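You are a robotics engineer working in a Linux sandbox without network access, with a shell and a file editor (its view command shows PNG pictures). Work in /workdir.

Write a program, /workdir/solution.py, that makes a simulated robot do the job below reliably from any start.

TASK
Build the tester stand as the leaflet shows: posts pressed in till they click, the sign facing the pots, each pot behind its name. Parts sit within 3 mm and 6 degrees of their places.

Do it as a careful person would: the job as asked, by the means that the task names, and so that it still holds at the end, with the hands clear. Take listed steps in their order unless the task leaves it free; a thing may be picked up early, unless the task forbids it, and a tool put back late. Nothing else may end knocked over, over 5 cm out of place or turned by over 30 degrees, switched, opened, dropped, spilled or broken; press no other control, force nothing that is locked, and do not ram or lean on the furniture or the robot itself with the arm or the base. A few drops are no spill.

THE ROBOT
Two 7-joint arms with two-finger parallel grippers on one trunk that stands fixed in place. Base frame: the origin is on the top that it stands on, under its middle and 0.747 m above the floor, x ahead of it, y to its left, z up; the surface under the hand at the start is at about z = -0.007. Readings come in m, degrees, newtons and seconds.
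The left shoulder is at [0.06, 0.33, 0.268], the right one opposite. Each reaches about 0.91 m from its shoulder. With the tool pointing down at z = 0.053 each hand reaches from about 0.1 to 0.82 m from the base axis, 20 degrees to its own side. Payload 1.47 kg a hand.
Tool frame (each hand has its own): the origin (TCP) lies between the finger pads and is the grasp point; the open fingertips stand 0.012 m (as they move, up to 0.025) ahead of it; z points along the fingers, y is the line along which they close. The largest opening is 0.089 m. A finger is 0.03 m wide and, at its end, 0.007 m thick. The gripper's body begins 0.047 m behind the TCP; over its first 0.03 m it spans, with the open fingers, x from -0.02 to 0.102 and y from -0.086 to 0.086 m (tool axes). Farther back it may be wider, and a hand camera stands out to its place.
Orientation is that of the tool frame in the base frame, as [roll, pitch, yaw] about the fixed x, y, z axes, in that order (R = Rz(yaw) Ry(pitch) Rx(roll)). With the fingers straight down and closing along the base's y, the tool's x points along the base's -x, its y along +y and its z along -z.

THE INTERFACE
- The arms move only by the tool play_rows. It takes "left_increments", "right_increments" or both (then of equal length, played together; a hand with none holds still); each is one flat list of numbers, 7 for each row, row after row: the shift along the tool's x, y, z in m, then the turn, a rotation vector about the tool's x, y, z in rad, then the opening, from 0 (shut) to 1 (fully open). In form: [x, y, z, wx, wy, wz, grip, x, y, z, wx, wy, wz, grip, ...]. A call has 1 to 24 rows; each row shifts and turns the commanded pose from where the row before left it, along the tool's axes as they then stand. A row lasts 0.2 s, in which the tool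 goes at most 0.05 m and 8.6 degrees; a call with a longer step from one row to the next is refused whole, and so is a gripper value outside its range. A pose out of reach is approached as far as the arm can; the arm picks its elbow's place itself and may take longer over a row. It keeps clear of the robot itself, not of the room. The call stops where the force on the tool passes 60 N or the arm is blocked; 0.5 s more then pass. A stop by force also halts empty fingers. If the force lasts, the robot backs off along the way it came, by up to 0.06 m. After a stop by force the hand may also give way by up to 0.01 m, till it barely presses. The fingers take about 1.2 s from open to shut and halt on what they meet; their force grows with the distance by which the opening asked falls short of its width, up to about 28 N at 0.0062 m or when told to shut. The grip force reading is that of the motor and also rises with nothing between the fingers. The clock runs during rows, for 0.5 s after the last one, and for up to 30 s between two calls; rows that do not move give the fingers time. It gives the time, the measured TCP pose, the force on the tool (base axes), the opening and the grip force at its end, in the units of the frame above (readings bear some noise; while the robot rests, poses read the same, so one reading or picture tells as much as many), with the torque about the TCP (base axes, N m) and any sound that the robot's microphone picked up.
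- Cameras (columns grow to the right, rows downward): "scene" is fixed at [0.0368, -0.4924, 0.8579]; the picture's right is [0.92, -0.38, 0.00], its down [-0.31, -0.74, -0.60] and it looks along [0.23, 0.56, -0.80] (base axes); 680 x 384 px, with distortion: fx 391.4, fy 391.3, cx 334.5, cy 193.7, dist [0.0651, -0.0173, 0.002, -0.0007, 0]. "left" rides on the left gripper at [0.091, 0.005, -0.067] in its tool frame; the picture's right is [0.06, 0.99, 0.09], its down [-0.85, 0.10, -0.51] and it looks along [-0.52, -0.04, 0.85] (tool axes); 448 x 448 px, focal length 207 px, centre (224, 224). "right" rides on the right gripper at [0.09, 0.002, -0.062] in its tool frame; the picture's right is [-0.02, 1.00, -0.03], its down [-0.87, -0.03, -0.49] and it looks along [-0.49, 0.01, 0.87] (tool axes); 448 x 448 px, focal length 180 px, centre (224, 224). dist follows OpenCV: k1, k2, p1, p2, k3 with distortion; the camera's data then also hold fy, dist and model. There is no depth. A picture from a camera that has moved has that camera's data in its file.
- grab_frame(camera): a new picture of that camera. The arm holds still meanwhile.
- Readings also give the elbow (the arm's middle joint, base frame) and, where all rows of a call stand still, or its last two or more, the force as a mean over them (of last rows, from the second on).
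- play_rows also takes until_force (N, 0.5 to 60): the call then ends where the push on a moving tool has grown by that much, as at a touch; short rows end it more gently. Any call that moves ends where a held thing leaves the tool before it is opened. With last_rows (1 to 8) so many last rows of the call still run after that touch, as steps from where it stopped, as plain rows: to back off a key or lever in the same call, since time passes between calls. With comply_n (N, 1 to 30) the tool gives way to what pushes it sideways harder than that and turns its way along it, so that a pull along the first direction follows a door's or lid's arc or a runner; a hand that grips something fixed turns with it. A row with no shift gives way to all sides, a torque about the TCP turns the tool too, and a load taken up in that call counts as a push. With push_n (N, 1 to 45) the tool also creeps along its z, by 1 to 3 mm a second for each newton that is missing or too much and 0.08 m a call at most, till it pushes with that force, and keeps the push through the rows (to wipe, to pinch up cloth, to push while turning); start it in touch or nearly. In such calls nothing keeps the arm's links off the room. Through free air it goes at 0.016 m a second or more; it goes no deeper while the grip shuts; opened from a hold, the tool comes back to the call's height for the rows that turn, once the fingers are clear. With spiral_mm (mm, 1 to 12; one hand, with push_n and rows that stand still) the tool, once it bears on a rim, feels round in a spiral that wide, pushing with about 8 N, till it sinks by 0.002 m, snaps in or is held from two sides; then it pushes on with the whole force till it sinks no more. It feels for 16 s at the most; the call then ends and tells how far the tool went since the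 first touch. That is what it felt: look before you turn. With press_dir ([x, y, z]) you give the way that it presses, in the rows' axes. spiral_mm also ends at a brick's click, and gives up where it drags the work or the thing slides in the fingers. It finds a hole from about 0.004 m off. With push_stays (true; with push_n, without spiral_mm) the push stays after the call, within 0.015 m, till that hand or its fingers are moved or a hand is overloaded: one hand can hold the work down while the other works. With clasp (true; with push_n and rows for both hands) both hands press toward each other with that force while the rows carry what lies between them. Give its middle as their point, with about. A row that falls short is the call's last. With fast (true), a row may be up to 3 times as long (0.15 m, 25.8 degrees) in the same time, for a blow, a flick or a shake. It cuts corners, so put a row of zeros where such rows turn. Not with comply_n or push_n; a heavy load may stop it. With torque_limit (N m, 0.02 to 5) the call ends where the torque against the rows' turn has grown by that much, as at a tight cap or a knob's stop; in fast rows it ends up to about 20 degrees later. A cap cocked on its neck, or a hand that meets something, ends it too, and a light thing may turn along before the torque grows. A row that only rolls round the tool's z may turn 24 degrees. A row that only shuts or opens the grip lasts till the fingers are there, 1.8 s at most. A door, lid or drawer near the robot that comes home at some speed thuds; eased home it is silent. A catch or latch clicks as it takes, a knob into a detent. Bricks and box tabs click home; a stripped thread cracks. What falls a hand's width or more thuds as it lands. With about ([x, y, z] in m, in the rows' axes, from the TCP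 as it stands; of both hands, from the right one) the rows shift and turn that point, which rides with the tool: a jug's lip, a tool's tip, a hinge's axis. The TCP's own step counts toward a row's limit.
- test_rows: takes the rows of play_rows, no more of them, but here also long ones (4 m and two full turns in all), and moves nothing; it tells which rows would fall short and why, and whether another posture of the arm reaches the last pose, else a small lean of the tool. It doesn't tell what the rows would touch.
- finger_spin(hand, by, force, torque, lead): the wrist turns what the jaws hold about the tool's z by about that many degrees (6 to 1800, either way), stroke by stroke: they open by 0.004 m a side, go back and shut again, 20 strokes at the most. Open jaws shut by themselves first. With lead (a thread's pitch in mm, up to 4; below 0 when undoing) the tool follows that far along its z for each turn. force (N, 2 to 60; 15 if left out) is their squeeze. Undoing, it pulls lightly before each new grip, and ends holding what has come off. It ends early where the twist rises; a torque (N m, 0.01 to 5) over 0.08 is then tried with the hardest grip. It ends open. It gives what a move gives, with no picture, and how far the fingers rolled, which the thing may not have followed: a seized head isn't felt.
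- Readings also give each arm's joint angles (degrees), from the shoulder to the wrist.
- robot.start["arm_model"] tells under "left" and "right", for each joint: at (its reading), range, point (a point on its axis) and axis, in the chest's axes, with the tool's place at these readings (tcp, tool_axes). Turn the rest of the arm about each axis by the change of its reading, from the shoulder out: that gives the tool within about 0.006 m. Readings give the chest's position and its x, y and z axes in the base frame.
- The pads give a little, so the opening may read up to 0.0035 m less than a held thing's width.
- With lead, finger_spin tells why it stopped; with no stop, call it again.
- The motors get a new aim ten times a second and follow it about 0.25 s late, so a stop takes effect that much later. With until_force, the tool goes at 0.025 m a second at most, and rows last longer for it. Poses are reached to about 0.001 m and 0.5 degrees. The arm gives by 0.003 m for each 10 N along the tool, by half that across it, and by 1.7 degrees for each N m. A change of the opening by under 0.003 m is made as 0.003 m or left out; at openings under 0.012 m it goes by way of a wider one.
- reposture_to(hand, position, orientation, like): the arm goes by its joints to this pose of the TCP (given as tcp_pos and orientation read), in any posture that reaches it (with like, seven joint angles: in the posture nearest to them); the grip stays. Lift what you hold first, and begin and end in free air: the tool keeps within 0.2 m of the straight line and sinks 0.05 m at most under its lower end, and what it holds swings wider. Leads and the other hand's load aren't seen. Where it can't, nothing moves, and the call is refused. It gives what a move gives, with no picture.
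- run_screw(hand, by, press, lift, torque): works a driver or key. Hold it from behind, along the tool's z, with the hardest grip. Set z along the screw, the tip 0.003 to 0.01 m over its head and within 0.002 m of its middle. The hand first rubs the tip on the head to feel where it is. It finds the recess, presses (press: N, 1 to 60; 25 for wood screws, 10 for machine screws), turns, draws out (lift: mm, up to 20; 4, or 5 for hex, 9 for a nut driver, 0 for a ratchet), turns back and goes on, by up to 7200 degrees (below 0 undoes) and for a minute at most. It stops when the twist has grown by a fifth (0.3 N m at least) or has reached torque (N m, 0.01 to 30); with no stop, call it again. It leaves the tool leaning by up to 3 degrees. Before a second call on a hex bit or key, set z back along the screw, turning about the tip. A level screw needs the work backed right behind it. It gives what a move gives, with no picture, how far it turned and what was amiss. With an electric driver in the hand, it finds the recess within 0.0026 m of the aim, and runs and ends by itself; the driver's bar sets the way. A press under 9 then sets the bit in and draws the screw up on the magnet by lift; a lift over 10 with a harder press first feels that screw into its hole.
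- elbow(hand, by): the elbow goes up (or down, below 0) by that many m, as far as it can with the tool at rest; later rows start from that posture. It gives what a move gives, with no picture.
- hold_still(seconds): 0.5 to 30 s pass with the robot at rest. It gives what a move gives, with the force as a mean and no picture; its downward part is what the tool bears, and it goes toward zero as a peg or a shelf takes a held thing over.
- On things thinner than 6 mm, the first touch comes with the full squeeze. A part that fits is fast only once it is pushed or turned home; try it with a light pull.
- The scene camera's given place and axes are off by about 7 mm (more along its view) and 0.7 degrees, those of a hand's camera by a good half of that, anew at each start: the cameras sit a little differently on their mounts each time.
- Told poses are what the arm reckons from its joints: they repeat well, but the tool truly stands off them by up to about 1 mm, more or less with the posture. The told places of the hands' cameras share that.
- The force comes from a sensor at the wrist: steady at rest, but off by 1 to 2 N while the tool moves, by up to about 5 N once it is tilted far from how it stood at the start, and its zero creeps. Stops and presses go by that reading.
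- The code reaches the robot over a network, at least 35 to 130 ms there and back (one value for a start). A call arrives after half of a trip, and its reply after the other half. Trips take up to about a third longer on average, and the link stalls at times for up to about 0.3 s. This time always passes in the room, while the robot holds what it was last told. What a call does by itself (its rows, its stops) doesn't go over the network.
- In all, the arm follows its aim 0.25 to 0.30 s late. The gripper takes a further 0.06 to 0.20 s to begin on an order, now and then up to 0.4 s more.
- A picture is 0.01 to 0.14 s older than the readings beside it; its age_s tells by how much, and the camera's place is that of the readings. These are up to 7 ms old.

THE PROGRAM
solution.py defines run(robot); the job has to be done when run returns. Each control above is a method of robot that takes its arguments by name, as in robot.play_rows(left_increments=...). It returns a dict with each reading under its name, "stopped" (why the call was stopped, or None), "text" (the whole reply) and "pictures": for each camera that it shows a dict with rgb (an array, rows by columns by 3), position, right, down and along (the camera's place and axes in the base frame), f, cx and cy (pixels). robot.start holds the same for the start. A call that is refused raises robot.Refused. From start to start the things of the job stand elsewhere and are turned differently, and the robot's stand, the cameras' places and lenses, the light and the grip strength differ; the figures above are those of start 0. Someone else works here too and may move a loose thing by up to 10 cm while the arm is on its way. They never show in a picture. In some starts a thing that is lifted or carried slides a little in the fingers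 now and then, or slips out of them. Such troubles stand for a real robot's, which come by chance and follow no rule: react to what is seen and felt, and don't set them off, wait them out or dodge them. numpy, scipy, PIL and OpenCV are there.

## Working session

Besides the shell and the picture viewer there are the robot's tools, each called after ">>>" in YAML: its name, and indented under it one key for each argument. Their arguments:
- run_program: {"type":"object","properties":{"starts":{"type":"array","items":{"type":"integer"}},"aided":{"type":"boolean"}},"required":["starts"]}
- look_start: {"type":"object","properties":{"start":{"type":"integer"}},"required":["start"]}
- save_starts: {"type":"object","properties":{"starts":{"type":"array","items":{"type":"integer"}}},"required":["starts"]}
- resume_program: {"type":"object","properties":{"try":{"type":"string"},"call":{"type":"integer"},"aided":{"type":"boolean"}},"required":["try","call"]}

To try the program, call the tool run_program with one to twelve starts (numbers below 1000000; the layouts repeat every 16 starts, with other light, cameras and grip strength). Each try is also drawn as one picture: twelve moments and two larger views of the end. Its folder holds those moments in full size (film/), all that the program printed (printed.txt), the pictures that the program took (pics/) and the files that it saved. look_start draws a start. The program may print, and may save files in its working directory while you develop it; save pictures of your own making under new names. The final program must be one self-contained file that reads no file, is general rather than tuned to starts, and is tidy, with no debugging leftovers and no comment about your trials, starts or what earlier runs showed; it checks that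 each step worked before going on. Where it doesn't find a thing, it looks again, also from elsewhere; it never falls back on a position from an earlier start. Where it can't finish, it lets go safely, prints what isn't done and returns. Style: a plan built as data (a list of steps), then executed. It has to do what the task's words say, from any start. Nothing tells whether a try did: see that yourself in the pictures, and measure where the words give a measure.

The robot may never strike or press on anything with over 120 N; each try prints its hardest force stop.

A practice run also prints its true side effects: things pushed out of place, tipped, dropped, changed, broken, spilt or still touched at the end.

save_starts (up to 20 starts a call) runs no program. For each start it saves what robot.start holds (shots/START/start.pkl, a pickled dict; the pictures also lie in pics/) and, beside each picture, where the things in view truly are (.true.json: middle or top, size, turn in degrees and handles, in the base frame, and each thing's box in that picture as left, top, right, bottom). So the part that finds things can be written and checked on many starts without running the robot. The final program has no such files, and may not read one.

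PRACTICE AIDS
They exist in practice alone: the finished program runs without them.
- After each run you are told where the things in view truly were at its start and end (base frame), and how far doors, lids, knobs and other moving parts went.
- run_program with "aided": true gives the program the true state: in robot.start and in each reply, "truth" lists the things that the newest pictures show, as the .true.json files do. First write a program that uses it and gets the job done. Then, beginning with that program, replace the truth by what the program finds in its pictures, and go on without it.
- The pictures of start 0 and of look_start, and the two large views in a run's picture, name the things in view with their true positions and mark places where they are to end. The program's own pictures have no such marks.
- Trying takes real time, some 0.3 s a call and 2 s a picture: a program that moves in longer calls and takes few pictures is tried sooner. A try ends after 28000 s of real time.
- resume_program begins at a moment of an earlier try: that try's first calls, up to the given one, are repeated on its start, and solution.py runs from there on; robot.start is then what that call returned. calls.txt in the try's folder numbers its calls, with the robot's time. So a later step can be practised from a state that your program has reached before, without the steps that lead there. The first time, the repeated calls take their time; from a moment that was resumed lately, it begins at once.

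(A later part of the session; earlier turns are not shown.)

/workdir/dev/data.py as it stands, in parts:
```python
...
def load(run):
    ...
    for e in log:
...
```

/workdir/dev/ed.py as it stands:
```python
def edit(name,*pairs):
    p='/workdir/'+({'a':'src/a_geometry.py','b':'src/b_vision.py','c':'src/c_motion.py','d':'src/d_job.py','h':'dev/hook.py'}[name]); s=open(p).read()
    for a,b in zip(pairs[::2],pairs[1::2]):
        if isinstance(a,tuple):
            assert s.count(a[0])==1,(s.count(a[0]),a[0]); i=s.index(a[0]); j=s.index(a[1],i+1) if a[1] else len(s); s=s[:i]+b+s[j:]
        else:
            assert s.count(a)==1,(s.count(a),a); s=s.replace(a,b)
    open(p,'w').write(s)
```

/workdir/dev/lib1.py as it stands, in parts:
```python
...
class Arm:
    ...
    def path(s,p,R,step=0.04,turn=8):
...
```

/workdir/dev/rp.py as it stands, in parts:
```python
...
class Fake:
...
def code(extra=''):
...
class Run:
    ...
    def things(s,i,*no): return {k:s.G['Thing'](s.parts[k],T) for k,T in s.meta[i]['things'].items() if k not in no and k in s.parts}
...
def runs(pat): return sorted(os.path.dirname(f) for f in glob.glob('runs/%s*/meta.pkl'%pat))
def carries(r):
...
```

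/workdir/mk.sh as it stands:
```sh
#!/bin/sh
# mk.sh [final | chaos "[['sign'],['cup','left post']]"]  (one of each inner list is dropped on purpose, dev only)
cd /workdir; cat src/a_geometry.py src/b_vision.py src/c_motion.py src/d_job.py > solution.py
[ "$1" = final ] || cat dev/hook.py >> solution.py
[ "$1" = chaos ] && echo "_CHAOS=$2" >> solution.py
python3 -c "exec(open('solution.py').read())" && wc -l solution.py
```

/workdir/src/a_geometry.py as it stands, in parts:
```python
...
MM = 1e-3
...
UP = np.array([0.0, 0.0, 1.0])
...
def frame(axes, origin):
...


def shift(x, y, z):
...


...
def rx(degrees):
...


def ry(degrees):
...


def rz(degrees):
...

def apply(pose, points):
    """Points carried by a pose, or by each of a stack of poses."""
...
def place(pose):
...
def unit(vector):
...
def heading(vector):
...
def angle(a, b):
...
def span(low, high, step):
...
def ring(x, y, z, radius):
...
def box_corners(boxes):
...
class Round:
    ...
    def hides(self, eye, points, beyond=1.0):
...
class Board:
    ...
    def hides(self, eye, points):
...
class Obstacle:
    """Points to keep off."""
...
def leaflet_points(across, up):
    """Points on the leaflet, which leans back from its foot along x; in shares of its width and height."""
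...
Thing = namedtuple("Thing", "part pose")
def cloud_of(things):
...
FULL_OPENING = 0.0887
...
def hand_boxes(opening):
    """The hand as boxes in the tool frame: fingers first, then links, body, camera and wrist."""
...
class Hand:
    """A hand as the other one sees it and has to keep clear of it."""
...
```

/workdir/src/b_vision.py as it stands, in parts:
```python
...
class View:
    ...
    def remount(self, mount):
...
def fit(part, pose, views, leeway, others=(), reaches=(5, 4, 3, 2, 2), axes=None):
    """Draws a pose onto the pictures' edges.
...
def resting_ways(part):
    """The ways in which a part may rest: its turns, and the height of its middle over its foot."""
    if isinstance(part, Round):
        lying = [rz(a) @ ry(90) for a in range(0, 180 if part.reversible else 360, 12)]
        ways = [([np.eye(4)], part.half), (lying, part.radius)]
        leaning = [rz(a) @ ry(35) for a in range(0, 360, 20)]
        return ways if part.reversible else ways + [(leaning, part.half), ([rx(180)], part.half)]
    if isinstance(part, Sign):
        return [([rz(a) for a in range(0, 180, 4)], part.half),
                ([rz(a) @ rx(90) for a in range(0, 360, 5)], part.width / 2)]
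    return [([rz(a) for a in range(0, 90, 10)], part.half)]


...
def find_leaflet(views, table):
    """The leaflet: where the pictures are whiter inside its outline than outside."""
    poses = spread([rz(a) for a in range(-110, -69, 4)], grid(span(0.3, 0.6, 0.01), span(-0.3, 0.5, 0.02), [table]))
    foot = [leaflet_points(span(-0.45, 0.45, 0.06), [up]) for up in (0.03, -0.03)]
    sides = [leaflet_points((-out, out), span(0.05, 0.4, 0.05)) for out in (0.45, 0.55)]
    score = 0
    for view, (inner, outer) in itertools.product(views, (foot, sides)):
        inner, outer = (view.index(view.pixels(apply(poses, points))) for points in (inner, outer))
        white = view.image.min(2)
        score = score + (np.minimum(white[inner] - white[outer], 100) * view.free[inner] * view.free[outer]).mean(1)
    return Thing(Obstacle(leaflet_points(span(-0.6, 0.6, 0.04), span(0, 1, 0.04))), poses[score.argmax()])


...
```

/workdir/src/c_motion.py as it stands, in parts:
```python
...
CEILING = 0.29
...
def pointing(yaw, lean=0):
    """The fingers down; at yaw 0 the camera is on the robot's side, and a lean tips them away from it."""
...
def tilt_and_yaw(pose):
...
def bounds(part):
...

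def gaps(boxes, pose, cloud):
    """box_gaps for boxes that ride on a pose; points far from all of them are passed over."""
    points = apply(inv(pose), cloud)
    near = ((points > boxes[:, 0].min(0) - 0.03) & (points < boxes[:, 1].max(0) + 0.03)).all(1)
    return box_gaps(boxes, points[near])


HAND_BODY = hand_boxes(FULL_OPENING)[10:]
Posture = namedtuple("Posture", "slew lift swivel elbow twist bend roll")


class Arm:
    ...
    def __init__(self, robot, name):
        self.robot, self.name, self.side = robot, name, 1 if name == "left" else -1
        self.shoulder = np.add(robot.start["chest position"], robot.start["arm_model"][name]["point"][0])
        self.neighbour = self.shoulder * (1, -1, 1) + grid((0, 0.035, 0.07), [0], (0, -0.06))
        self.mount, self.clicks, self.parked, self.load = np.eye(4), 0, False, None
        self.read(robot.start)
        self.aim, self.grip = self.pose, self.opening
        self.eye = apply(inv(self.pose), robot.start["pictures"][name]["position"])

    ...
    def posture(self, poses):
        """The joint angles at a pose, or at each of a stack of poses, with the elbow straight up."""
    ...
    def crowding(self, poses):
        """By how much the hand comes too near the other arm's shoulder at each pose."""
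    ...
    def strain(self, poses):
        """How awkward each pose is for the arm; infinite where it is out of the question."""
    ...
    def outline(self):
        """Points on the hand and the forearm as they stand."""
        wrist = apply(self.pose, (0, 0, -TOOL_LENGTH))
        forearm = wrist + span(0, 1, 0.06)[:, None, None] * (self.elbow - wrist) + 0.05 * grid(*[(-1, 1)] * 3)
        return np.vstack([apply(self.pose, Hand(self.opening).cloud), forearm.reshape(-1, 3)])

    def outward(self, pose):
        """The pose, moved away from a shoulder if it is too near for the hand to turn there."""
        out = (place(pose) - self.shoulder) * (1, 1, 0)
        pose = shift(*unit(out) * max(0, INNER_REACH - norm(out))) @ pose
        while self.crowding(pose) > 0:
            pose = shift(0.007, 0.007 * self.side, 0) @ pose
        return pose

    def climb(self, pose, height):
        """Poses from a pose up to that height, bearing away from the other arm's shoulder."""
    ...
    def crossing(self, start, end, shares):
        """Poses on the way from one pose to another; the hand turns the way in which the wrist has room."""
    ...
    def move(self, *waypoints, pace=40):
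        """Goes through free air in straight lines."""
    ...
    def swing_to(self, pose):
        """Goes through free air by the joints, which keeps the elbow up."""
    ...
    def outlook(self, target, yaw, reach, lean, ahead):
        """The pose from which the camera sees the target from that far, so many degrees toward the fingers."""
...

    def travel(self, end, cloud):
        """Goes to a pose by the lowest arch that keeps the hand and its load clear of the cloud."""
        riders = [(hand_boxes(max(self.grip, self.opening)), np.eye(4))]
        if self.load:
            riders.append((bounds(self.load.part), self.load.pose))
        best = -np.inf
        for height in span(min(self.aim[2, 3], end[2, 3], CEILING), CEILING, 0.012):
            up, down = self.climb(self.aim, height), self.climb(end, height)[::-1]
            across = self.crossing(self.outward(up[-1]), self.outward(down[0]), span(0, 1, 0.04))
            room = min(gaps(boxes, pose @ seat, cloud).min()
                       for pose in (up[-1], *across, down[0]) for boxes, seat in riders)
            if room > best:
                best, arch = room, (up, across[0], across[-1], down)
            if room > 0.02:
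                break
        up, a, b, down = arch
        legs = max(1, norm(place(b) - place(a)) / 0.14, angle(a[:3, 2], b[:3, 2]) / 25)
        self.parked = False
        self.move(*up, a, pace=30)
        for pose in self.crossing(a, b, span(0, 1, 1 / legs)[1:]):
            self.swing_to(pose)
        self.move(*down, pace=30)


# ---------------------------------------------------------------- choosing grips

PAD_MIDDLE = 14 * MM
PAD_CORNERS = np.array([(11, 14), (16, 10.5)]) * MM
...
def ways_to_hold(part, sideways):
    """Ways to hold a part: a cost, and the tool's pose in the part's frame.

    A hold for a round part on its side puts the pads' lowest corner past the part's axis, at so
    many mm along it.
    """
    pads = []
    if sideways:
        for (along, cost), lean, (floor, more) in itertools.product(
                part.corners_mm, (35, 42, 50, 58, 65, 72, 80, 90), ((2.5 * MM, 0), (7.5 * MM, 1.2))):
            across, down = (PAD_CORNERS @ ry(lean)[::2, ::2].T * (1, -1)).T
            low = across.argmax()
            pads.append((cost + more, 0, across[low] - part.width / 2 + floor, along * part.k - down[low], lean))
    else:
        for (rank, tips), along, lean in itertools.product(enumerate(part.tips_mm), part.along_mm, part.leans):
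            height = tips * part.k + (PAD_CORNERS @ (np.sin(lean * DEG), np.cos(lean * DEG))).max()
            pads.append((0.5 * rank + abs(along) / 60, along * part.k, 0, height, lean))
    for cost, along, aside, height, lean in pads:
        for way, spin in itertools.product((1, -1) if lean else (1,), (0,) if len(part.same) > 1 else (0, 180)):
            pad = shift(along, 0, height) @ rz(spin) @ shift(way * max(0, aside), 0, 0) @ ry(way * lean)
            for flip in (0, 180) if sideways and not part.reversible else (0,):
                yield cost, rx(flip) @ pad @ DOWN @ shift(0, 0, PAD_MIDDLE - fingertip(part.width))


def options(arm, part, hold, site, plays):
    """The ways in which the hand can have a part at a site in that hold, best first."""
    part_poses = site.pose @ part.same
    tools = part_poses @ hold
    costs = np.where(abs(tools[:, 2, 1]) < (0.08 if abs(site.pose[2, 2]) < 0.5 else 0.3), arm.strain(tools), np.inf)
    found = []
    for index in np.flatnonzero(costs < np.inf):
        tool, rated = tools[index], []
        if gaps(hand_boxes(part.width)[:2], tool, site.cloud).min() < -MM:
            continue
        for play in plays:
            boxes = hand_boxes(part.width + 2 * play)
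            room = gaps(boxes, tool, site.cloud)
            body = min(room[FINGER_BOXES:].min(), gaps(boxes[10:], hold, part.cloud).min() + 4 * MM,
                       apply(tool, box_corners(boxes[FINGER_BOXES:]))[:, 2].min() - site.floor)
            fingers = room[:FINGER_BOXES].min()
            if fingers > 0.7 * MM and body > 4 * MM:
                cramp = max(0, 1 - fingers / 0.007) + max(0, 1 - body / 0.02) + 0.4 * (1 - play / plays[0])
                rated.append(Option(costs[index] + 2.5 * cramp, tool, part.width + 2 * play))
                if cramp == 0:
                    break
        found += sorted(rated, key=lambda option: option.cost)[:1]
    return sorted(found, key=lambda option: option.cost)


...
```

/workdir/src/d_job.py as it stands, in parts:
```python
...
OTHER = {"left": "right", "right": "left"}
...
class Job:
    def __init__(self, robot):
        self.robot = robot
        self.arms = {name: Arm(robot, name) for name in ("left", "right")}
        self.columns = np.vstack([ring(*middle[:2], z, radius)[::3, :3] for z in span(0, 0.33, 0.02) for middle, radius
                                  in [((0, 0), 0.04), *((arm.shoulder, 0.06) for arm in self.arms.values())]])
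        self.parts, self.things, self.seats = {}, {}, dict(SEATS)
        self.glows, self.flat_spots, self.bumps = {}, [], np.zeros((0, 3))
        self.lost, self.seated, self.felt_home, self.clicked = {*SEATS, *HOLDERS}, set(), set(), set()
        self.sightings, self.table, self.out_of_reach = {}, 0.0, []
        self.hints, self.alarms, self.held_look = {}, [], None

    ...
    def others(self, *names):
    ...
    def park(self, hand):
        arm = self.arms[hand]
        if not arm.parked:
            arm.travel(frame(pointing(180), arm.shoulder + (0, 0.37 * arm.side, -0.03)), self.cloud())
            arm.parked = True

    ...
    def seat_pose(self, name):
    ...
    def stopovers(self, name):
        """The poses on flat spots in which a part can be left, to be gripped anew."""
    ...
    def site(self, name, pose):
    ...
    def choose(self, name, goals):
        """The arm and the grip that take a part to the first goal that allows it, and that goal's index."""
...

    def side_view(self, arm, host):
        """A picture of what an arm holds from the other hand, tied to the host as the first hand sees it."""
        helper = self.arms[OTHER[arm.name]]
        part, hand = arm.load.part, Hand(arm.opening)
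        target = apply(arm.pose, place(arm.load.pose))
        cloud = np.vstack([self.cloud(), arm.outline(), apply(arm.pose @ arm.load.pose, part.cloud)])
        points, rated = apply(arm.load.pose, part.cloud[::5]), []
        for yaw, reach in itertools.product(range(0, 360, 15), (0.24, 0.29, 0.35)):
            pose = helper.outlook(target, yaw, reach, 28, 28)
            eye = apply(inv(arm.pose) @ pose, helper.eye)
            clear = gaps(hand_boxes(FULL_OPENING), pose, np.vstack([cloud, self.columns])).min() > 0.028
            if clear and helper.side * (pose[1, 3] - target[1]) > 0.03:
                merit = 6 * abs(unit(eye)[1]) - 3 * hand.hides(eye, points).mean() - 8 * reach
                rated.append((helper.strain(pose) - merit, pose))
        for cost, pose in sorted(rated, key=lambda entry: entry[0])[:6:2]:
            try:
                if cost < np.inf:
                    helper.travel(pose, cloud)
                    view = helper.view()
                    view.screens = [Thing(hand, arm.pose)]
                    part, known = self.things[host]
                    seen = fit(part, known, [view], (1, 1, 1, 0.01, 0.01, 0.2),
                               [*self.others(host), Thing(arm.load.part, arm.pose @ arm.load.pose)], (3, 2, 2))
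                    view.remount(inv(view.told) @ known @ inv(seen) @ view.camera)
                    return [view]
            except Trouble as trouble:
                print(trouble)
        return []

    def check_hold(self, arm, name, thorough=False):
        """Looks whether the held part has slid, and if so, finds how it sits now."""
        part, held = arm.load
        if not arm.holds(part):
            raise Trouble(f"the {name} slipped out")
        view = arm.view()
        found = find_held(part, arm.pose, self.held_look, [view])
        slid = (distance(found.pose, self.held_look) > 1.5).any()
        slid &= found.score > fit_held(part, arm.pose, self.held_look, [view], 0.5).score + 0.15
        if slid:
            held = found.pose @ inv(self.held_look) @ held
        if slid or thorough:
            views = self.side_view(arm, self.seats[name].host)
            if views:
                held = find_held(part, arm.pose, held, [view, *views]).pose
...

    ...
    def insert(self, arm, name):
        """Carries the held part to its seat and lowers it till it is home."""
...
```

```bash
cd /workdir && export OPENBLAS_NUM_THREADS=1 && python3 - <<'E'
import sys; sys.path.insert(0,'dev')
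from ed import edit
edit('c',
("    def travel(self, end, cloud):","\n\n# ---------------------------------------------------------------- choosing grips"),
'''    def route(self, end, cloud):
        """The lowest arch to a pose that keeps the hand and its load well clear of the cloud, else the clearest."""
        riders = [(hand_boxes(max(self.grip, self.opening)), np.eye(4))]
        if self.load:
            sway = 0.08 * norm(apply(self.load.pose, self.load.part.cloud), axis=1).max()
            riders.append((bounds(self.load.part) + [[-sway], [sway]], self.load.pose))
        routes = []
        for height in span(min(self.aim[2, 3], end[2, 3], CEILING), CEILING, 0.012):
            up, down = self.climb(self.aim, height), self.climb(end, height)[::-1]
            across = self.crossing(self.outward(up[-1]), self.outward(down[0]), span(0, 1, 0.04))
            room = min(gaps(boxes, pose @ seat, cloud).min()
                       for pose in (up[-1], *across, down[0]) for boxes, seat in riders)
            routes.append(Route(room, up, across[0], across[-1], down))
            if room > 0.026:
                break
        return max(routes, key=lambda route: route.room)

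    def travel(self, end, cloud):
        _, up, a, b, down = self.route(end, cloud)
        roll = abs(self.posture(a).roll - self.posture(b).roll)
        legs = max(1, norm(place(b) - place(a)) / 0.14, angle(a[:3, 2], b[:3, 2]) / 25, roll / 50 if self.load else 0)
        self.parked = False
        self.move(*up, a, pace=30)
        for pose in self.crossing(a, b, span(0, 1, 1 / legs)[1:]):
            self.swing_to(pose)
        self.move(*down, pace=30)
''',
'Posture = namedtuple("Posture", "slew lift swivel elbow twist bend roll")\n','Posture = namedtuple("Posture", "slew lift swivel elbow twist bend roll")\nRoute = namedtuple("Route", "room up start end down")\n',
'''        """The pose, moved away from a shoulder if it is too near for the hand to turn there."""
''','''        """The pose, moved away from a shoulder if it is too near for the hand and its load to turn there."""
''',
'''        while self.crowding(pose) > 0:
            pose = shift(0.007''','''        while self.load and gaps(bounds(self.load.part), pose @ self.load.pose, self.column).min() < 0.015:
            pose = shift(*unit(out) * 0.007) @ pose
        while self.crowding(pose) > 0:
            pose = shift(0.007''',
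'''        self.mount, self.clicks''','''        self.column = column(*self.shoulder[:2], 0.06)
        self.mount, self.clicks''',
'''def gaps(boxes''','''def column(x, y, radius):
    return np.vstack([ring(x, y, z, radius)[::3, :3] for z in span(0, 0.33, 0.02)])


def gaps(boxes''',
'''        """Points on the hand and the forearm as they stand."""''','''        """Points on the hand, its load and the forearm as they stand."""''',
"        return np.vstack([apply(self.pose, Hand(self.opening).cloud), forearm.reshape(-1, 3)])",
"        hand = np.vstack([Hand(self.opening).cloud, cloud_of([self.load] if self.load else [])])\n        return np.vstack([apply(self.pose, hand), forearm.reshape(-1, 3)])",
"across[low] - part.width / 2 + floor, along * part.k - down[low], lean))","across[low] - past * part.k, along * part.k - down[low], lean))",
'''lean, (floor, more) in itertools.product(
                part.corners_mm, (35, 42, 50, 58, 65, 72, 80, 90), ((2.5 * MM, 0), (7.5 * MM, 1.2))):''',
'''lean, (past, more) in itertools.product(
                part.corners_mm, (35, 42, 50, 58, 65, 72, 80, 90), ((8.5, 0), (3.5, 1.2))):''',
"    costs = np.where(abs(tools[:, 2, 1]) < (0.08 if abs(site.pose[2, 2]) < 0.5 else 0.3), arm.strain(tools), np.inf)\n",
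'''    tips = apply(tools, box_corners(hand_boxes(part.width + 2 * plays[0])[:2]))[..., 2].min(1)
    askew = abs(tools[:, 2, 1])
    level = (askew < 0.08) | (askew < 0.35) & (tips > apply(site.pose, part.cloud)[:, 2].min())
    costs = np.where(level, arm.strain(tools) + 2 * askew * (abs(site.pose[2, 2]) < 0.5), np.inf)
''')
edit('b',"[rz(a) @ ry(35) for a in range(0, 360, 20)]","[[rz(a) @ ry(tilt) for a in range(0, 360, 15)] for tilt in (36, 65)]",
"ways + [(leaning, part.half), ([rx(180)], part.half)]","ways + [(turns, part.half) for turns in (*leaning, [rx(180)])]",
"    return Thing(Obstacle(leaflet_points(span(-0.6, 0.6, 0.04), span(0, 1, 0.04))), poses[score.argmax()])",
"    sheet = leaflet_points(span(-0.6, 0.6, 0.04), span(0, 1, 0.04)) - (0, 0.01, 0)\n    return Thing(Obstacle(sheet), poses[score.argmax()])")
edit('d',("        self.columns = np.vstack([ring(","        self.parts, self.things"),"        self.columns = np.vstack([column(0, 0, 0.04), *(arm.column for arm in self.arms.values())])\n",
"            arm.travel(frame(pointing(180), arm.shoulder + (0, 0.37 * arm.side, -0.03)), self.cloud())\n",
"            cloud = np.vstack([self.cloud(), self.arms[OTHER[hand]].outline()])\n            arm.travel(frame(pointing(180), arm.shoulder + (0, 0.37 * arm.side, -0.03)), cloud)\n",
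("    def side_view(self, arm, host):","    def check_hold"),
'''    def vantage(self, arm, helper, cloud):
        """The best pose, if there is one, from which the helper sees what the arm holds from the side."""
        hand, points, rated = Hand(arm.opening), cloud_of([arm.load])[::5], []
        target = apply(arm.pose, place(arm.load.pose))
        for yaw, reach in itertools.product(range(0, 360, 15), (0.24, 0.29, 0.35)):
            pose = helper.outlook(target, yaw, reach, 28, 28)
            eye = apply(inv(arm.pose) @ pose, helper.eye)
            cost = helper.strain(pose) - 6 * abs(unit(eye)[1]) + 3 * hand.hides(eye, points).mean() + 8 * reach
            clear = gaps(hand_boxes(FULL_OPENING), pose, np.vstack([cloud, self.columns])).min() > 0.028
            if cost < np.inf and clear and helper.side * (pose[1, 3] - target[1]) > 0.03:
                rated.append((cost, pose))
        poses = [pose for _, pose in sorted(rated, key=lambda entry: entry[0])]
        return next((pose for pose in poses[:20] if helper.route(pose, cloud).room > 0.026), None)

    def side_view(self, arm, host):
        """A picture of what an arm holds from the other hand, tied to the host as the first hand sees it."""
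        helper, cloud = self.arms[OTHER[arm.name]], np.vstack([self.cloud(), arm.outline()])
        pose = self.vantage(arm, helper, cloud)
        if pose is None:
            return []
        try:
            helper.travel(pose, cloud)
            view = helper.view()
        except Trouble as trouble:
            print(trouble)
            return []
        finally:
            self.park(helper.name)
        view.screens = [Thing(Hand(arm.opening), arm.pose)]
        part, known = self.things[host]
        seen = fit(part, known, [view], (1, 1, 1, 0.01, 0.01, 0.2),
                   [*self.others(host), Thing(arm.load.part, arm.pose @ arm.load.pose)], (3, 2, 2))
        view.remount(inv(view.told) @ known @ inv(seen) @ view.camera)
        return [view]

''')
E
cat >> dev/rp.py <<'E'
def job_at(G,r,i):
    "a Job in the state of view i (leaflet from the truth)"
    g=lambda n:G[n]; j=g('Job')(Fake(r.dir)); j.robot.log=None; j.parts=r.parts; j.table=r.table; j.things=r.things(i); j.lost=set(j.parts)-set(j.things)
    t=next(t for m in r.meta[:20] for t in m['truth'] or [] if 'leaflet' in t['name'])
    T=g('shift')(*t['centre'][:2],r.table)@g('rz')(t['yaw'])@g('shift')(0,-t['size'][1]/2,0)
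    j.things['leaflet']=g('Thing')(g('Obstacle')(g('leaflet_points')(g('span')(-.6,.6,.04),g('span')(0,1,.04))-(0,.01,0)),T)
    for n,x in zip(('lemongrass pot','turmeric pot','vanilla pot'),(-75,0,75)): j.seats[n]=j.seats[n]._replace(x=x)
    j.flat_spots=[g('place')(g('raised')(t.pose,-t.part.half)) for k,t in r.things(20).items() if 'pot' in k or k=='cup']
    m=r.meta[i]
    for h,a in j.arms.items(): a.aim=a.pose=g('frame')(g('pointing')(180),a.shoulder+(0,.37*a.side,-.03)); a.parked=True
    a=j.arms[m['hand']]; a.aim=a.pose=m['tool']; a.opening=a.grip=m['opening']
    if m['load'] is not None: a.load=g('Thing')(r.parts[m['name']],m['load']); a.grip=0
    j.use=lambda h:j.arms[h]
    return j
E
cat > dev/w8.py <<'E'
import sys,time; sys.path.insert(0,'dev')
from rp import *
G=code(); globals().update({k:v for k,v in G.items() if not k.startswith('__') and k not in('run',)})
r=Run(G,'019_52'); j=job_at(G,r,115); n='lemongrass pot'; P=pickle.load(open('dev/s52.pkl','rb'))['things'][n][0]; seat=j.seat_pose(n)
for a in range(0,360,30):
    j.things[n]=Thing(j.parts[n],seat@rz(a)@inv(seat)@P); t=time.time()
    try:
        goals=[seat,*j.stopovers(n)]; arm,o,i=j.choose(n,goals); print(a,'%.0f'%heading(j.things[n].pose[:3,2]),arm.name,'tilt %.0f askew %.2f cost %.1f goal %d'%(angle(o.tool[:3,2],-UP),o.tool[2,1],o.cost,i),'%.0fs'%(time.time()-t))
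    except Trouble as e: print(a,'%.0f'%heading(j.things[n].pose[:3,2]),e,'%.0fs'%(time.time()-t))
E
python3 dev/w8.py; python3 dev/u9.py 019_start52
```

```text
0 121 right tilt 9 askew -0.16 cost 3.6 goal 4 29s
30 151 left tilt 20 askew 0.31 cost 3.5 goal 4 33s
60 -179 right tilt 25 askew 0.16 cost 1.4 goal 0 3s
90 -149 right tilt 23 askew 0.00 cost 1.5 goal 0 3s
120 -119 right tilt 28 askew -0.31 cost 2.7 goal 0 4s
150 -89 right tilt 7 askew 0.00 cost 3.6 goal 0 4s
180 -59 left tilt 19 askew 0.31 cost 4.3 goal 4 39s
210 -29 right tilt 11 askew 0.16 cost 2.6 goal 4 44s
240 1 right tilt 18 askew 0.16 cost 1.7 goal 4 48s
270 31 left tilt 11 askew 0.16 cost 6.1 goal 2 27s
300 61 left tilt 34 askew 0.31 cost 7.0 goal 0 8s
330 91 left tilt 0 askew 0.00 cost 5.9 goal 2 24s
019_52 85 lemongra tilt 66 d 0.04 4s 0.62 e2 t67
019_52 88 lemongra tilt 66 d 0.02 5s 0.73 e1 t65
```

```bash
cd /workdir && export OPENBLAS_NUM_THREADS=1 && python3 - <<'E'
import sys; sys.path.insert(0,'dev')
from ed import edit
edit('c',("    askew = abs(tools[:, 2, 1])\n","    found = []\n    for index in np.flat"),
'''    askew, lying = abs(tools[:, 2, 1]), abs(site.pose[2, 2]) < 0.5
    scrapes = lying & (askew > 0.08) & (tips < apply(site.pose, part.cloud)[:, 2].min())
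    costs = np.where((askew < 0.33) & ~scrapes, arm.strain(tools) + 2 * askew * lying, np.inf)
''')
E
cat > dev/w9.py <<'E'
import sys,time; sys.path.insert(0,'dev')
from rp import *
G=code(); globals().update({k:v for k,v in G.items() if not k.startswith('__') and k not in('run',)})
for d in runs('019'):
    r=Run(G,d); out=[]; t=time.time()
    for n,i,k,*_ in carries(r):
        j=job_at(G,r,k); arm=j.arms[r.meta[k]['hand']]; h=j.arms[OTHER[arm.name]]
        p=j.vantage(arm,h,np.vstack([j.cloud(),arm.outline()]))
        out.append(n[:3]+(' NONE' if p is None else ' %.1f/%.0f'%(abs(unit(apply(inv(arm.pose)@p,h.eye))[1]),h.posture(p).slew)))
    print(d[-2:],'%.0fs'%(time.time()-t),' | '.join(out))
E
python3 dev/w9.py
```

```text
41 1s lef 0.4/-30 | rig 0.9/78 | she 0.7/38 | sig 0.8/38 | cup 0.8/22 | lem 0.8/-7 | tur 0.9/9 | van 0.9/33
42 1s lef 0.6/-75 | rig 0.8/10 | she 0.7/47 | sig 0.7/45 | cup 0.9/7 | lem 0.9/55 | tur 0.8/-22 | van 0.8/-0
43 0s lef 0.5/3
44 1s lef 0.8/19 | rig 0.9/32 | she 0.6/14 | sig 0.8/26 | cup 0.8/73 | lem 0.8/10 | tur 0.8/24 | van 0.8/35
46 1s lef 0.5/-12 | rig 0.8/76 | she NONE | sig 0.8/77 | cup 0.8/27 | lem 0.8/8 | tur 0.8/23 | van 0.8/37
47 1s lef 0.8/12 | rig 0.8/57 | she NONE | sig 0.7/25 | cup 0.8/34 | lem 0.8/17 | tur 0.8/32 | van 0.9/57
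48 1s lef 0.4/-12 | rig 0.9/68 | she 0.7/80 | sig 0.8/82 | cup 0.8/28 | lem 0.7/9 | tur 0.8/24 | van 0.8/46
49 1s lef 0.5/-50 | rig 0.8/19 | she 0.7/74 | sig 0.7/40 | cup 0.7/10 | lem 0.8/-28 | tur 0.8/-6 | van 0.9/12
50 1s lef 0.6/-56 | rig 0.8/27 | she 0.7/79 | sig 0.7/41 | cup 0.7/8 | lem 0.9/-66 | tur 0.8/-9 | van 0.8/11
51 1s lef 0.6/-32 | rig 0.8/31 | she 0.7/33 | sig 0.7/35 | cup 0.8/21 | lem 0.8/-12 | tur 0.9/5 | van 0.9/30
52 1s lef 0.5/-50 | rig 0.6/10 | she 0.8/39 | sig 0.8/41 | cup 0.8/16
55 1s lef 0.6/-28 | rig 0.9/29 | she 0.8/31 | sig 0.9/37 | cup 0.9/82 | lem 0.8/-12 | tur 0.9/4 | van 0.8/22
```

```bash
cd /workdir && export OPENBLAS_NUM_THREADS=1 && cat > dev/w10.py <<'E'
import sys,time; sys.path.insert(0,'dev')
from rp import *
G=code(); globals().update({k:v for k,v in G.items() if not k.startswith('__') and k not in('run',)})
for d in ('019_46','019_47'):
    r=Run(G,d)
    for n,i,k,*_ in carries(r):
        if n!='shelf': continue
        j=job_at(G,r,k); arm=j.arms[r.meta[k]['hand']]; h=j.arms[OTHER[arm.name]]; cloud=np.vstack([j.cloud(),arm.outline()]); target=apply(arm.pose, place(arm.load.pose))
        print(d,place(arm.pose)*1e3,tilt_and_yaw(arm.pose)[1],target*1e3)
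        for reach in (.24,.29,.35):
            print(reach,' '.join('%d:%.0f/%.0f/%.0f/%.0f'%(y,h.strain(p),1e3*gaps(hand_boxes(FULL_OPENING),p,np.vstack([cloud,j.columns])).min(),1e3*h.route(p,cloud).room,1e3*p[2,3]) for y in range(0,360,15) for p in [h.outlook(target,y,reach,28,28)] if h.side*(p[1,3]-target[1])>.03))
E
python3 dev/w10.py
```

```text
019_46 [311.6  -4.7 111. ] 94.07874433868106 [310.1  17.5  89.8]
0.24 30:1/-21/-17/208 45:2/-27/-19/208 60:3/-32/-30/208 75:1/-44/-32/208 90:1/-30/-27/208 105:1/-37/-30/208 120:1/-33/-34/208 135:1/-26/-32/208 150:1/-10/-32/208
0.29 15:1/2/-17/236 30:1/-2/-12/236 45:2/-6/-9/236 60:3/-18/-18/236 75:1/-33/-31/236 90:1/-34/-19/236 105:1/-34/-30/236 120:1/-31/-26/236 135:1/-15/-19/236 150:1/5/-19/236 165:1/12/-20/236
0.35 15:1/-3/-10/269 30:1/27/-9/269 45:2/30/-12/269 60:2/-1/-1/269 75:1/-8/-8/269 90:1/-6/-6/269 105:1/-10/-10/269 120:1/-7/-7/269 135:1/12/6/269 150:1/12/8/269 165:1/-6/-5/269
019_47 [291.7 -78.1 114.7] 91.79999999999998 [290.3 -33.9  95.7]
0.24 30:1/-22/-26/215 45:3/-33/-29/215 60:2/-36/-34/215 75:1/-39/-34/215 90:1/-36/-34/215 105:1/-39/-35/215 120:1/-36/-35/215 135:1/-19/-33/215 150:1/-6/-32/215
0.29 15:1/13/-28/243 30:1/1/-28/243 45:2/-7/-29/243 60:2/-27/-27/243 75:1/-33/-30/243 90:1/-30/-23/243 105:1/-33/-33/243 120:1/-26/-28/243 135:1/-5/-16/243 150:1/18/-16/243
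0.35 15:1/6/-28/276 30:1/37/-26/276 45:2/-2/-27/276 60:2/-25/-26/276 75:1/-20/-8/276 90:1/-5/0/276 105:1/-11/-3/276 120:1/-8/-1/276 135:1/25/12/276 150:1/23/6/276 165:1/2/-2/276
```

```bash
cd /workdir && export OPENBLAS_NUM_THREADS=1 && python3 - <<'E'
import sys; sys.path.insert(0,'dev')
from ed import edit
edit('d',"(0.24, 0.29, 0.35)","(0.24, 0.29, 0.35, 0.42)")
E
python3 dev/w9.py | cut -c1-70; sed -i 's/(.24,.29,.35)/(.42,)/' dev/w10.py; python3 dev/w10.py
```

```text
41 1s lef 0.4/-30 | rig 0.9/78 | she 0.7/38 | sig 0.8/38 | cup 0.8/22 
42 1s lef 0.8/-108 | rig 0.8/10 | she 0.7/47 | sig 0.7/45 | cup 0.9/7 
43 0s lef 0.5/3
44 2s lef 0.8/19 | rig 0.9/32 | she 0.6/14 | sig 0.8/26 | cup 0.8/73 |
46 1s lef 0.5/-12 | rig 0.8/76 | she 0.6/11 | sig 0.8/77 | cup 0.8/27 
47 2s lef 0.8/12 | rig 0.8/57 | she 0.8/19 | sig 0.7/25 | cup 0.8/34 |
48 1s lef 0.4/-12 | rig 0.9/68 | she 0.7/80 | sig 0.8/82 | cup 0.8/28 
49 1s lef 0.5/-50 | rig 0.8/19 | she 0.7/74 | sig 0.7/40 | cup 0.7/10 
50 1s lef 0.7/-89 | rig 0.8/27 | she 0.7/79 | sig 0.7/41 | cup 0.7/8 |
51 1s lef 0.6/-32 | rig 0.8/31 | she 0.7/33 | sig 0.7/35 | cup 0.8/21 
52 1s lef 0.5/-50 | rig 0.6/10 | she 0.8/39 | sig 0.8/41 | cup 0.8/16
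55 1s lef 0.6/-28 | rig 0.9/29 | she 0.8/31 | sig 0.9/37 | cup 0.9/82 
019_46 [311.6  -4.7 111. ] 94.07874433868106 [310.1  17.5  89.8]
0.42 15:1/0/15/308 30:1/14/-1/308 45:1/33/-5/308 60:2/8/8/308 75:1/32/32/308 90:1/44/44/308 105:1/40/40/308 120:1/43/43/308 135:1/36/36/308 150:1/14/14/308 165:inf/30/17/308
019_47 [291.7 -78.1 114.7] 91.79999999999998 [290.3 -33.9  95.7]
0.42 15:inf/5/74/315 30:1/17/-25/315 45:2/3/-22/315 60:1/-11/-11/315 75:1/24/24/315 90:1/57/57/315 105:1/52/52/315 120:1/55/55/315 135:1/55/55/315 150:1/24/24/315 165:1/35/26/315
```

```bash
cd /workdir && export OPENBLAS_NUM_THREADS=1 && python3 - <<'E'
import sys; sys.path.insert(0,'dev')
from ed import edit
edit('d',"            cost = helper.strain(pose) - 6 * abs(unit(eye)[1]) + 3 * hand.hides(eye, points).mean() + 8 * reach\n",
"            merit = 6 * abs(unit(eye)[1]) - 3 * hand.hides(eye, points).mean() - 8 * reach\n            cost = helper.strain(pose) + (helper.posture(pose).slew / 80) ** 2 - merit\n")
E
./mk.sh
```

```text
1959 solution.py
```

>>> run_program:
  starts: [43,49,52,64,65,66,68,69,70,77]
  aided: true

```text
start 43: the program ran to its end; ended at 678 s after 477 calls; force stops 0; side effects: none; picture: runs/020_start43/film.png
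truly, at the start (base frame, m): top shelf middle [0.211, 0.341, 0.021], turned 110.0 degrees; sign middle [0.31, 0.289, 0.044], turned 95.0 degrees; spatula cup middle [0.197, -0.229, 0.026], turned -2.0 degrees; turmeric tester middle [0.196, -0.308, 0.023], turned -57.0 degrees; vanilla tester middle [0.333, -0.367, 0.023], turned -168.0 degrees; post middle [0.317, -0.23, 0.044], turned -87.0 degrees; post middle [0.32, -0.296, 0.044], turned 133.0 degrees; tester stand leaflet middle [0.498, -0.01, 0.142], turned -92.0 degrees; ribbon reel middle [0.522, -0.408, 0.012], turned -106.0 degrees; twine spool middle [0.639, -0.505, 0.043], turned -65.0 degrees; tester stand base middle [0.224, -0.025, 0.007], turned -89.0 degrees; card pack middle [0.604, -0.313, 0.015], turned -96.0 degrees; tester pot tray middle [0.26, -0.298, 0.008], turned -87.0 degrees; tester board tray middle [0.25, 0.284, 0.007], turned -85.0 degrees
truly, at the end (base frame, m): top shelf middle [0.27, -0.024, 0.073], turned -89.0 degrees; sign middle [0.27, 0.006, 0.106], turned -89.0 degrees; spatula cup middle [0.271, -0.077, 0.079], turned -93.0 degrees; lemongrass tester middle [0.196, 0.051, 0.024], turned -177.0 degrees; turmeric tester middle [0.197, -0.025, 0.024], turned 77.0 degrees; vanilla tester middle [0.199, -0.101, 0.024], turned 1.0 degrees; post middle [0.268, 0.072, 0.041], turned -63.0 degrees; post middle [0.272, -0.119, 0.041], turned -160.0 degrees
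                                                                                                                                                                                                                                                                                                                                                                                                                                                                                                                                                                                                                                                                                                                                                                                                                                                                                                                                                                                                                                                                                                                                                                                                                                                                                                                                                                                                                                                                                                                                                                                                                                                                                                                                                                                                                                                                                                                                                                                                                                                                                                                                                                                                                                                                                                                                                                                                                                                                                                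                                                                                                  .

start 49: the program ran to its end; ended at 641 s after 448 calls; force stops 0; side effects: none; picture: runs/020_start49/film.png
truly, at the start (base frame, m): top shelf middle [0.145, 0.48, 0.013], turned -169.0 degrees; sign middle [0.307, 0.431, 0.037], turned 97.0 degrees; spatula cup middle [0.362, -0.192, 0.019], turned 146.0 degrees; lemongrass tester middle [0.3, -0.188, 0.016], turned 59.0 degrees; turmeric tester middle [0.279, -0.058, 0.016], turned -64.0 degrees; vanilla tester middle [0.282, -0.133, 0.016], turned -33.0 degrees; post middle [0.343, -0.053, 0.007], turned -117.0 degrees; post middle [0.378, -0.115, 0.037], turned -84.0 degrees; tester pot tray middle [0.318, -0.121, 0.002], turned -84.0 degrees; tester stand leaflet middle [0.506, 0.186, 0.126], turned -85.0 degrees; mailer bundle middle [0.577, 0.576, 0.013], turned 99.0 degrees; tester stand base middle [0.26, 0.137, 0.0], turned -83.0 degrees; tester board tray middle [0.247, 0.425, 0.001], turned -83.0 degrees; card pack middle [0.664, -0.138, 0.007], turned -97.0 degrees; ribbon reel middle [0.625, -0.245, 0.005], turned -95.0 degrees
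truly, at the end (base frame, m): top shelf middle [0.306, 0.142, 0.066], turned -84.0 degrees; sign middle [0.303, 0.172, 0.099], turned -84.0 degrees; spatula cup middle [0.312, 0.089, 0.072], turned 38.0 degrees; lemongrass tester middle [0.225, 0.209, 0.017], turned 167.0 degrees; turmeric tester middle [0.234, 0.135, 0.017], turned 91.0 degrees; vanilla tester middle [0.243, 0.06, 0.017], turned 108.0 degrees; post middle [0.317, 0.047, 0.034], turned 101.0 degrees; post middle [0.295, 0.237, 0.034], turned -71.0 degrees; tester board tray middle [0.246, 0.424, 0.001], turned -83.0 degrees
                                                                                                                                                                                                                                                                                                                                                                                                                                                                                                                                                                                                                                                                                                                                                                                                                                                                                                                                                                                                                                                                                                                                                                                                                                                                                                                                                                                                                                                                                                                                                                                                                                                                                                                                                                                                                                                                     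                                                                                                                                                                                                                                                                                                                                                                                                                                                                                                                                                                                                                                                                                                                             .

start 52: the program ran to its end; ended at 789 s after 548 calls; force stops 0; side effects: none; picture: runs/020_start52/film.png
truly, at the start (base frame, m): top shelf middle [0.184, 0.501, 0.013], turned -163.0 degrees; sign middle [0.336, 0.459, 0.041], turned 90.0 degrees; spatula cup middle [0.31, -0.2, 0.021], turned 38.0 degrees; lemongrass tester middle [0.226, -0.128, 0.018], turned -162.0 degrees; turmeric tester middle [0.223, -0.069, 0.018], turned -102.0 degrees; post middle [0.33, -0.066, 0.041], turned -93.0 degrees; post middle [0.326, -0.135, 0.041], turned -93.0 degrees; tester stand leaflet middle [0.523, 0.158, 0.12], turned -89.0 degrees; card pack middle [0.588, -0.146, 0.009], turned -63.0 degrees; tester pot tray middle [0.262, -0.132, 0.003], turned -93.0 degrees; ribbon reel middle [0.56, -0.277, 0.006], turned -120.0 degrees; tester stand base middle [0.242, 0.142, 0.001], turned -91.0 degrees; tester board tray middle [0.272, 0.46, 0.002], turned -90.0 degrees; mailer bundle middle [0.589, 0.541, 0.012], turned -109.0 degrees; twine spool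 middle [0.647, -0.374, 0.035], turned -54.0 degrees
truly, at the end (base frame, m): top shelf middle [0.291, 0.141, 0.071], turned -91.0 degrees; sign middle [0.291, 0.172, 0.106], turned -91.0 degrees; spatula cup middle [0.291, 0.084, 0.078], turned -59.0 degrees; lemongrass tester middle [0.295, -0.178, 0.018], turned -156.0 degrees; turmeric tester middle [0.223, -0.069, 0.018], turned -103.0 degrees; vanilla tester middle [0.208, -0.22, 0.018], turned 159.0 degrees; post middle [0.29, 0.04, 0.038], turned -69.0 degrees; post middle [0.292, 0.243, 0.038], turned -57.0 degrees; tester board tray middle [0.272, 0.46, 0.002], turned -90.0 degrees
                                                                                                                                                                                                                                                                                                                                                                                                                                                                                                                                                                                                                                                                                                                                                                                                                                                                                                                                                                                                                                                                                                                                                                                                                                                                                                                                                                                                                                                                                                                                                                                                                                                                                                                                                                                                            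                                                                                                                                                                                                                                                                                                                                                                                                                                                                                                                                                                                                                                                                                                                                                                                      .

start 64: the program ran to its end; ended at 741 s after 539 calls; force stops 0; side effects: none; picture: runs/020_start64/film.png
truly, at the start (base frame, m): top shelf middle [0.23, 0.391, 0.014], turned -102.0 degrees; sign middle [0.315, 0.327, 0.036], turned 95.0 degrees; spatula cup middle [0.274, -0.172, 0.019], turned 69.0 degrees; lemongrass tester middle [0.366, -0.281, 0.016], turned 27.0 degrees; turmeric tester middle [0.285, -0.299, 0.016], turned -152.0 degrees; vanilla tester middle [0.255, -0.235, 0.016], turned 177.0 degrees; post middle [0.36, -0.171, 0.036], turned -82.0 degrees; post middle [0.344, -0.223, 0.031], turned 10.0 degrees; tester pot tray middle [0.313, -0.239, 0.003], turned -82.0 degrees; tester stand leaflet middle [0.531, 0.034, 0.127], turned -81.0 degrees; ribbon reel middle [0.665, -0.345, 0.008], turned -74.0 degrees; twine spool middle [0.659, -0.453, 0.039], turned -118.0 degrees; card pack middle [0.655, -0.231, 0.008], turned -90.0 degrees; tester stand base middle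 [0.248, 0.017, 0.001], turned -83.0 degrees; tester board tray middle [0.259, 0.322, 0.002], turned -85.0 degrees
truly, at the end (base frame, m): top shelf middle [0.291, 0.022, 0.063], turned -83.0 degrees; sign middle [0.287, 0.05, 0.094], turned -83.0 degrees; spatula cup middle [0.297, -0.027, 0.069], turned -46.0 degrees; lemongrass tester middle [0.214, 0.084, 0.017], turned -142.0 degrees; turmeric tester middle [0.223, 0.014, 0.017], turned 23.0 degrees; vanilla tester middle [0.232, -0.055, 0.017], turned -11.0 degrees; post middle [0.28, 0.111, 0.033], turned -48.0 degrees
                                                                                                                                                                                                                                                                                                                                                                                                                                                                                                                                                                                                                                                                                                                                                                                                                                                                                                                                                                                                                                                                                                                                                                                                                                                                                                                                                                                                                                                                                                                                                                                                                                                                                                                                                                                                                                                                              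                                                                                                                                                                                                                                                                                                                                                                                                                                                                                                                                                                                                                                                                                                                    .

start 65: the program ran to its end; ended at 632 s after 463 calls; force stops 0; side effects: none; picture: runs/020_start65/film.png
truly, at the start (base frame, m): top shelf middle [0.145, 0.48, 0.013], turned -169.0 degrees; sign middle [0.307, 0.431, 0.037], turned 97.0 degrees; spatula cup middle [0.362, -0.192, 0.019], turned 146.0 degrees; lemongrass tester middle [0.3, -0.188, 0.016], turned 59.0 degrees; turmeric tester middle [0.279, -0.058, 0.016], turned -64.0 degrees; vanilla tester middle [0.282, -0.133, 0.016], turned -33.0 degrees; post middle [0.343, -0.053, 0.007], turned -117.0 degrees; post middle [0.378, -0.115, 0.037], turned -84.0 degrees; tester stand leaflet middle [0.506, 0.186, 0.126], turned -85.0 degrees; tester pot tray middle [0.318, -0.121, 0.002], turned -84.0 degrees; tester stand base middle [0.26, 0.137, 0.0], turned -83.0 degrees; tester board tray middle [0.247, 0.425, 0.001], turned -83.0 degrees; card pack middle [0.664, -0.138, 0.007], turned -97.0 degrees; ribbon reel middle [0.625, -0.245, 0.005], turned -95.0 degrees
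truly, at the end (base frame, m): top shelf middle [0.306, 0.143, 0.066], turned -83.0 degrees; sign middle [0.302, 0.173, 0.099], turned -84.0 degrees; spatula cup middle [0.312, 0.09, 0.072], turned 37.0 degrees; lemongrass tester middle [0.225, 0.211, 0.017], turned 175.0 degrees; turmeric tester middle [0.234, 0.135, 0.017], turned 94.0 degrees; vanilla tester middle [0.242, 0.06, 0.017], turned 117.0 degrees; post middle [0.317, 0.048, 0.034], turned 10.0 degrees; post middle [0.295, 0.238, 0.034], turned -59.0 degrees; tester board tray middle [0.247, 0.425, 0.001], turned -83.0 degrees
                                                                                                                                                                                                                                                                                                                                                                                                                                                                                                                                                                                                                                                                                                                                                                                                                                                                                                                                                                                                                                                                                                                                                                                                                                                                                                                                                                                                                                                                                                                                                                                                                                                                                                                                                                                                                                                                       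                                                                                                                                                                                                                                                                                                                                                                                                                                                                                                                                                                                                                                                                                                                           .

start 66: the program ran to its end; ended at 784 s after 552 calls; force stops 0; side effects: none; picture: runs/020_start66/film.png
truly, at the start (base frame, m): top shelf middle [0.152, 0.508, 0.016], turned 14.0 degrees; sign middle [0.319, 0.501, 0.046], turned 98.0 degrees; spatula cup middle [0.268, -0.049, 0.027], turned 118.0 degrees; lemongrass tester middle [0.254, -0.201, 0.024], turned 159.0 degrees; turmeric tester middle [0.251, -0.12, 0.024], turned 72.0 degrees; vanilla tester middle [0.369, -0.195, 0.024], turned 58.0 degrees; post middle [0.367, -0.044, 0.046], turned -88.0 degrees; post middle [0.369, -0.112, 0.046], turned -85.0 degrees; tester stand leaflet middle [0.52, 0.179, 0.138], turned -84.0 degrees; tester pot tray middle [0.307, -0.115, 0.009], turned -88.0 degrees; tester stand base middle [0.254, 0.149, 0.007], turned -84.0 degrees; card pack middle [0.666, -0.11, 0.014], turned -94.0 degrees; ribbon reel middle [0.584, -0.242, 0.013], turned -55.0 degrees; tester board tray middle [0.257, 0.492, 0.008], turned -82.0 degrees
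truly, at the end (base frame, m): top shelf middle [0.302, 0.155, 0.076], turned -84.0 degrees; sign middle [0.299, 0.187, 0.11], turned -84.0 degrees; spatula cup middle [0.308, 0.101, 0.082], turned 83.0 degrees; lemongrass tester middle [0.219, 0.225, 0.025], turned -40.0 degrees; turmeric tester middle [0.227, 0.146, 0.025], turned -147.0 degrees; vanilla tester middle [0.236, 0.068, 0.025], turned -97.0 degrees; post middle [0.312, 0.055, 0.043], turned -87.0 degrees; post middle [0.292, 0.253, 0.043], turned -60.0 degrees; tester board tray middle [0.256, 0.492, 0.008], turned -82.0 degrees
                                                                                                                                                                                                                                                                                                                                                                                                                                                                                                                                                                                                                                                                                                                                                                                                                                                                                                                                                                                                                                                                                                                                                                                                                                                                                                                                                                                                                                                                                                                                                                                                                                                                                                                                                                                                                                                                   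                                                                                                                                                                                                                                                                                                                                                                                                                                                                                                                                                                                                                                                                                                                               .

start 68: the program ran to its end; ended at 744 s after 568 calls; force stops 0; side effects: none; picture: runs/020_start68/film.png
truly, at the start (base frame, m): top shelf middle [0.184, 0.501, 0.013], turned -163.0 degrees; sign middle [0.337, 0.459, 0.041], turned 90.0 degrees; spatula cup middle [0.31, -0.2, 0.021], turned 38.0 degrees; lemongrass tester middle [0.226, -0.128, 0.018], turned -162.0 degrees; turmeric tester middle [0.223, -0.069, 0.018], turned -102.0 degrees; vanilla tester middle [0.208, -0.22, 0.018], turned 159.0 degrees; post middle [0.33, -0.066, 0.041], turned -93.0 degrees; post middle [0.326, -0.135, 0.041], turned -93.0 degrees; tester stand leaflet middle [0.523, 0.158, 0.12], turned -89.0 degrees; card pack middle [0.588, -0.146, 0.009], turned -63.0 degrees; tester pot tray middle [0.262, -0.132, 0.003], turned -93.0 degrees; ribbon reel middle [0.56, -0.277, 0.006], turned -120.0 degrees; tester board tray middle [0.273, 0.46, 0.002], turned -90.0 degrees; tester stand base middle [0.242, 0.142, 0.001], turned -91.0 degrees; mailer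 bundle middle [0.589, 0.541, 0.012], turned -109.0 degrees; twine spool middle [0.647, -0.374, 0.035], turned -55.0 degrees
truly, at the end (base frame, m): top shelf middle [0.291, 0.14, 0.071], turned -91.0 degrees; sign middle [0.291, 0.172, 0.106], turned -91.0 degrees; spatula cup middle [0.289, 0.084, 0.078], turned -168.0 degrees; lemongrass tester middle [0.214, 0.222, 0.019], turned -60.0 degrees; turmeric tester middle [0.213, 0.141, 0.019], turned -26.0 degrees; vanilla tester middle [0.211, 0.061, 0.019], turned -80.0 degrees; post middle [0.292, 0.242, 0.038], turned -65.0 degrees; tester board tray middle [0.272, 0.46, 0.002], turned -90.0 degrees
                                                                                                                                                                                                                                                                                                                                                                                                                                                                                                                                                                                                                                                                                                                                                                                                                                                                                                                                                                                                                                                                                                                                                                                                                                                                                                                                                                                                                                                                                                                                                                                                                                                                                                                                                                                               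                                                                                                                                                                                                                                                                                                                                                                                                                                                                                                                                                                                                                                                                                                                                                                                                   .

start 69: the program ran to its end; ended at 640 s after 459 calls; force stops 0; side effects: none; picture: runs/020_start69/film.png
truly, at the start (base frame, m): top shelf middle [0.199, 0.371, 0.018], turned -93.0 degrees; sign middle [0.305, 0.366, 0.04], turned 87.0 degrees; spatula cup middle [0.158, -0.23, 0.023], turned 149.0 degrees; lemongrass tester middle [0.17, -0.109, 0.02], turned 128.0 degrees; turmeric tester middle [0.183, -0.178, 0.02], turned -149.0 degrees; vanilla tester middle [0.275, -0.237, 0.02], turned -175.0 degrees; post middle [0.281, -0.129, 0.036], turned -157.0 degrees; post middle [0.274, -0.167, 0.04], turned -21.0 degrees; tester stand leaflet middle [0.49, 0.09, 0.124], turned -86.0 degrees; card pack middle [0.547, -0.204, 0.012], turned -130.0 degrees; ribbon reel middle [0.512, -0.343, 0.01], turned -92.0 degrees; tester pot tray middle [0.216, -0.165, 0.006], turned -92.0 degrees; tester stand base middle [0.213, 0.083, 0.005], turned -93.0 degrees; twine spool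 middle [0.554, -0.447, 0.042], turned -112.0 degrees; tester board tray middle [0.247, 0.369, 0.005], turned -93.0 degrees
truly, at the end (base frame, m): top shelf middle [0.258, 0.08, 0.067], turned -93.0 degrees; sign middle [0.26, 0.109, 0.099], turned -93.0 degrees; spatula cup middle [0.256, 0.03, 0.074], turned 30.0 degrees; lemongrass tester middle [0.192, 0.156, 0.021], turned -147.0 degrees; turmeric tester middle [0.189, 0.084, 0.021], turned -23.0 degrees; vanilla tester middle [0.186, 0.012, 0.021], turned -15.0 degrees; post middle [0.253, -0.01, 0.038], turned -140.0 degrees; post middle [0.262, 0.172, 0.038], turned -21.0 degrees
                                                                                                                                                                                                                                                                                                                                                                                                                                                                                                                                                                                                                                                                                                                                                                                                                                                                                                                                                                                                                                                                                                                                                                                                                                                                                                                                                                                                                                                                                                                                                                                                                                                                                                                                                                                                              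                                                                                                                                                                                                                                                                                                                                                                                                                                                                                                                                                                                                                                                                                                                                                                                    .

start 70: the program ran to its end; ended at 672 s after 486 calls; force stops 0; side effects: none; picture: runs/020_start70/film.png
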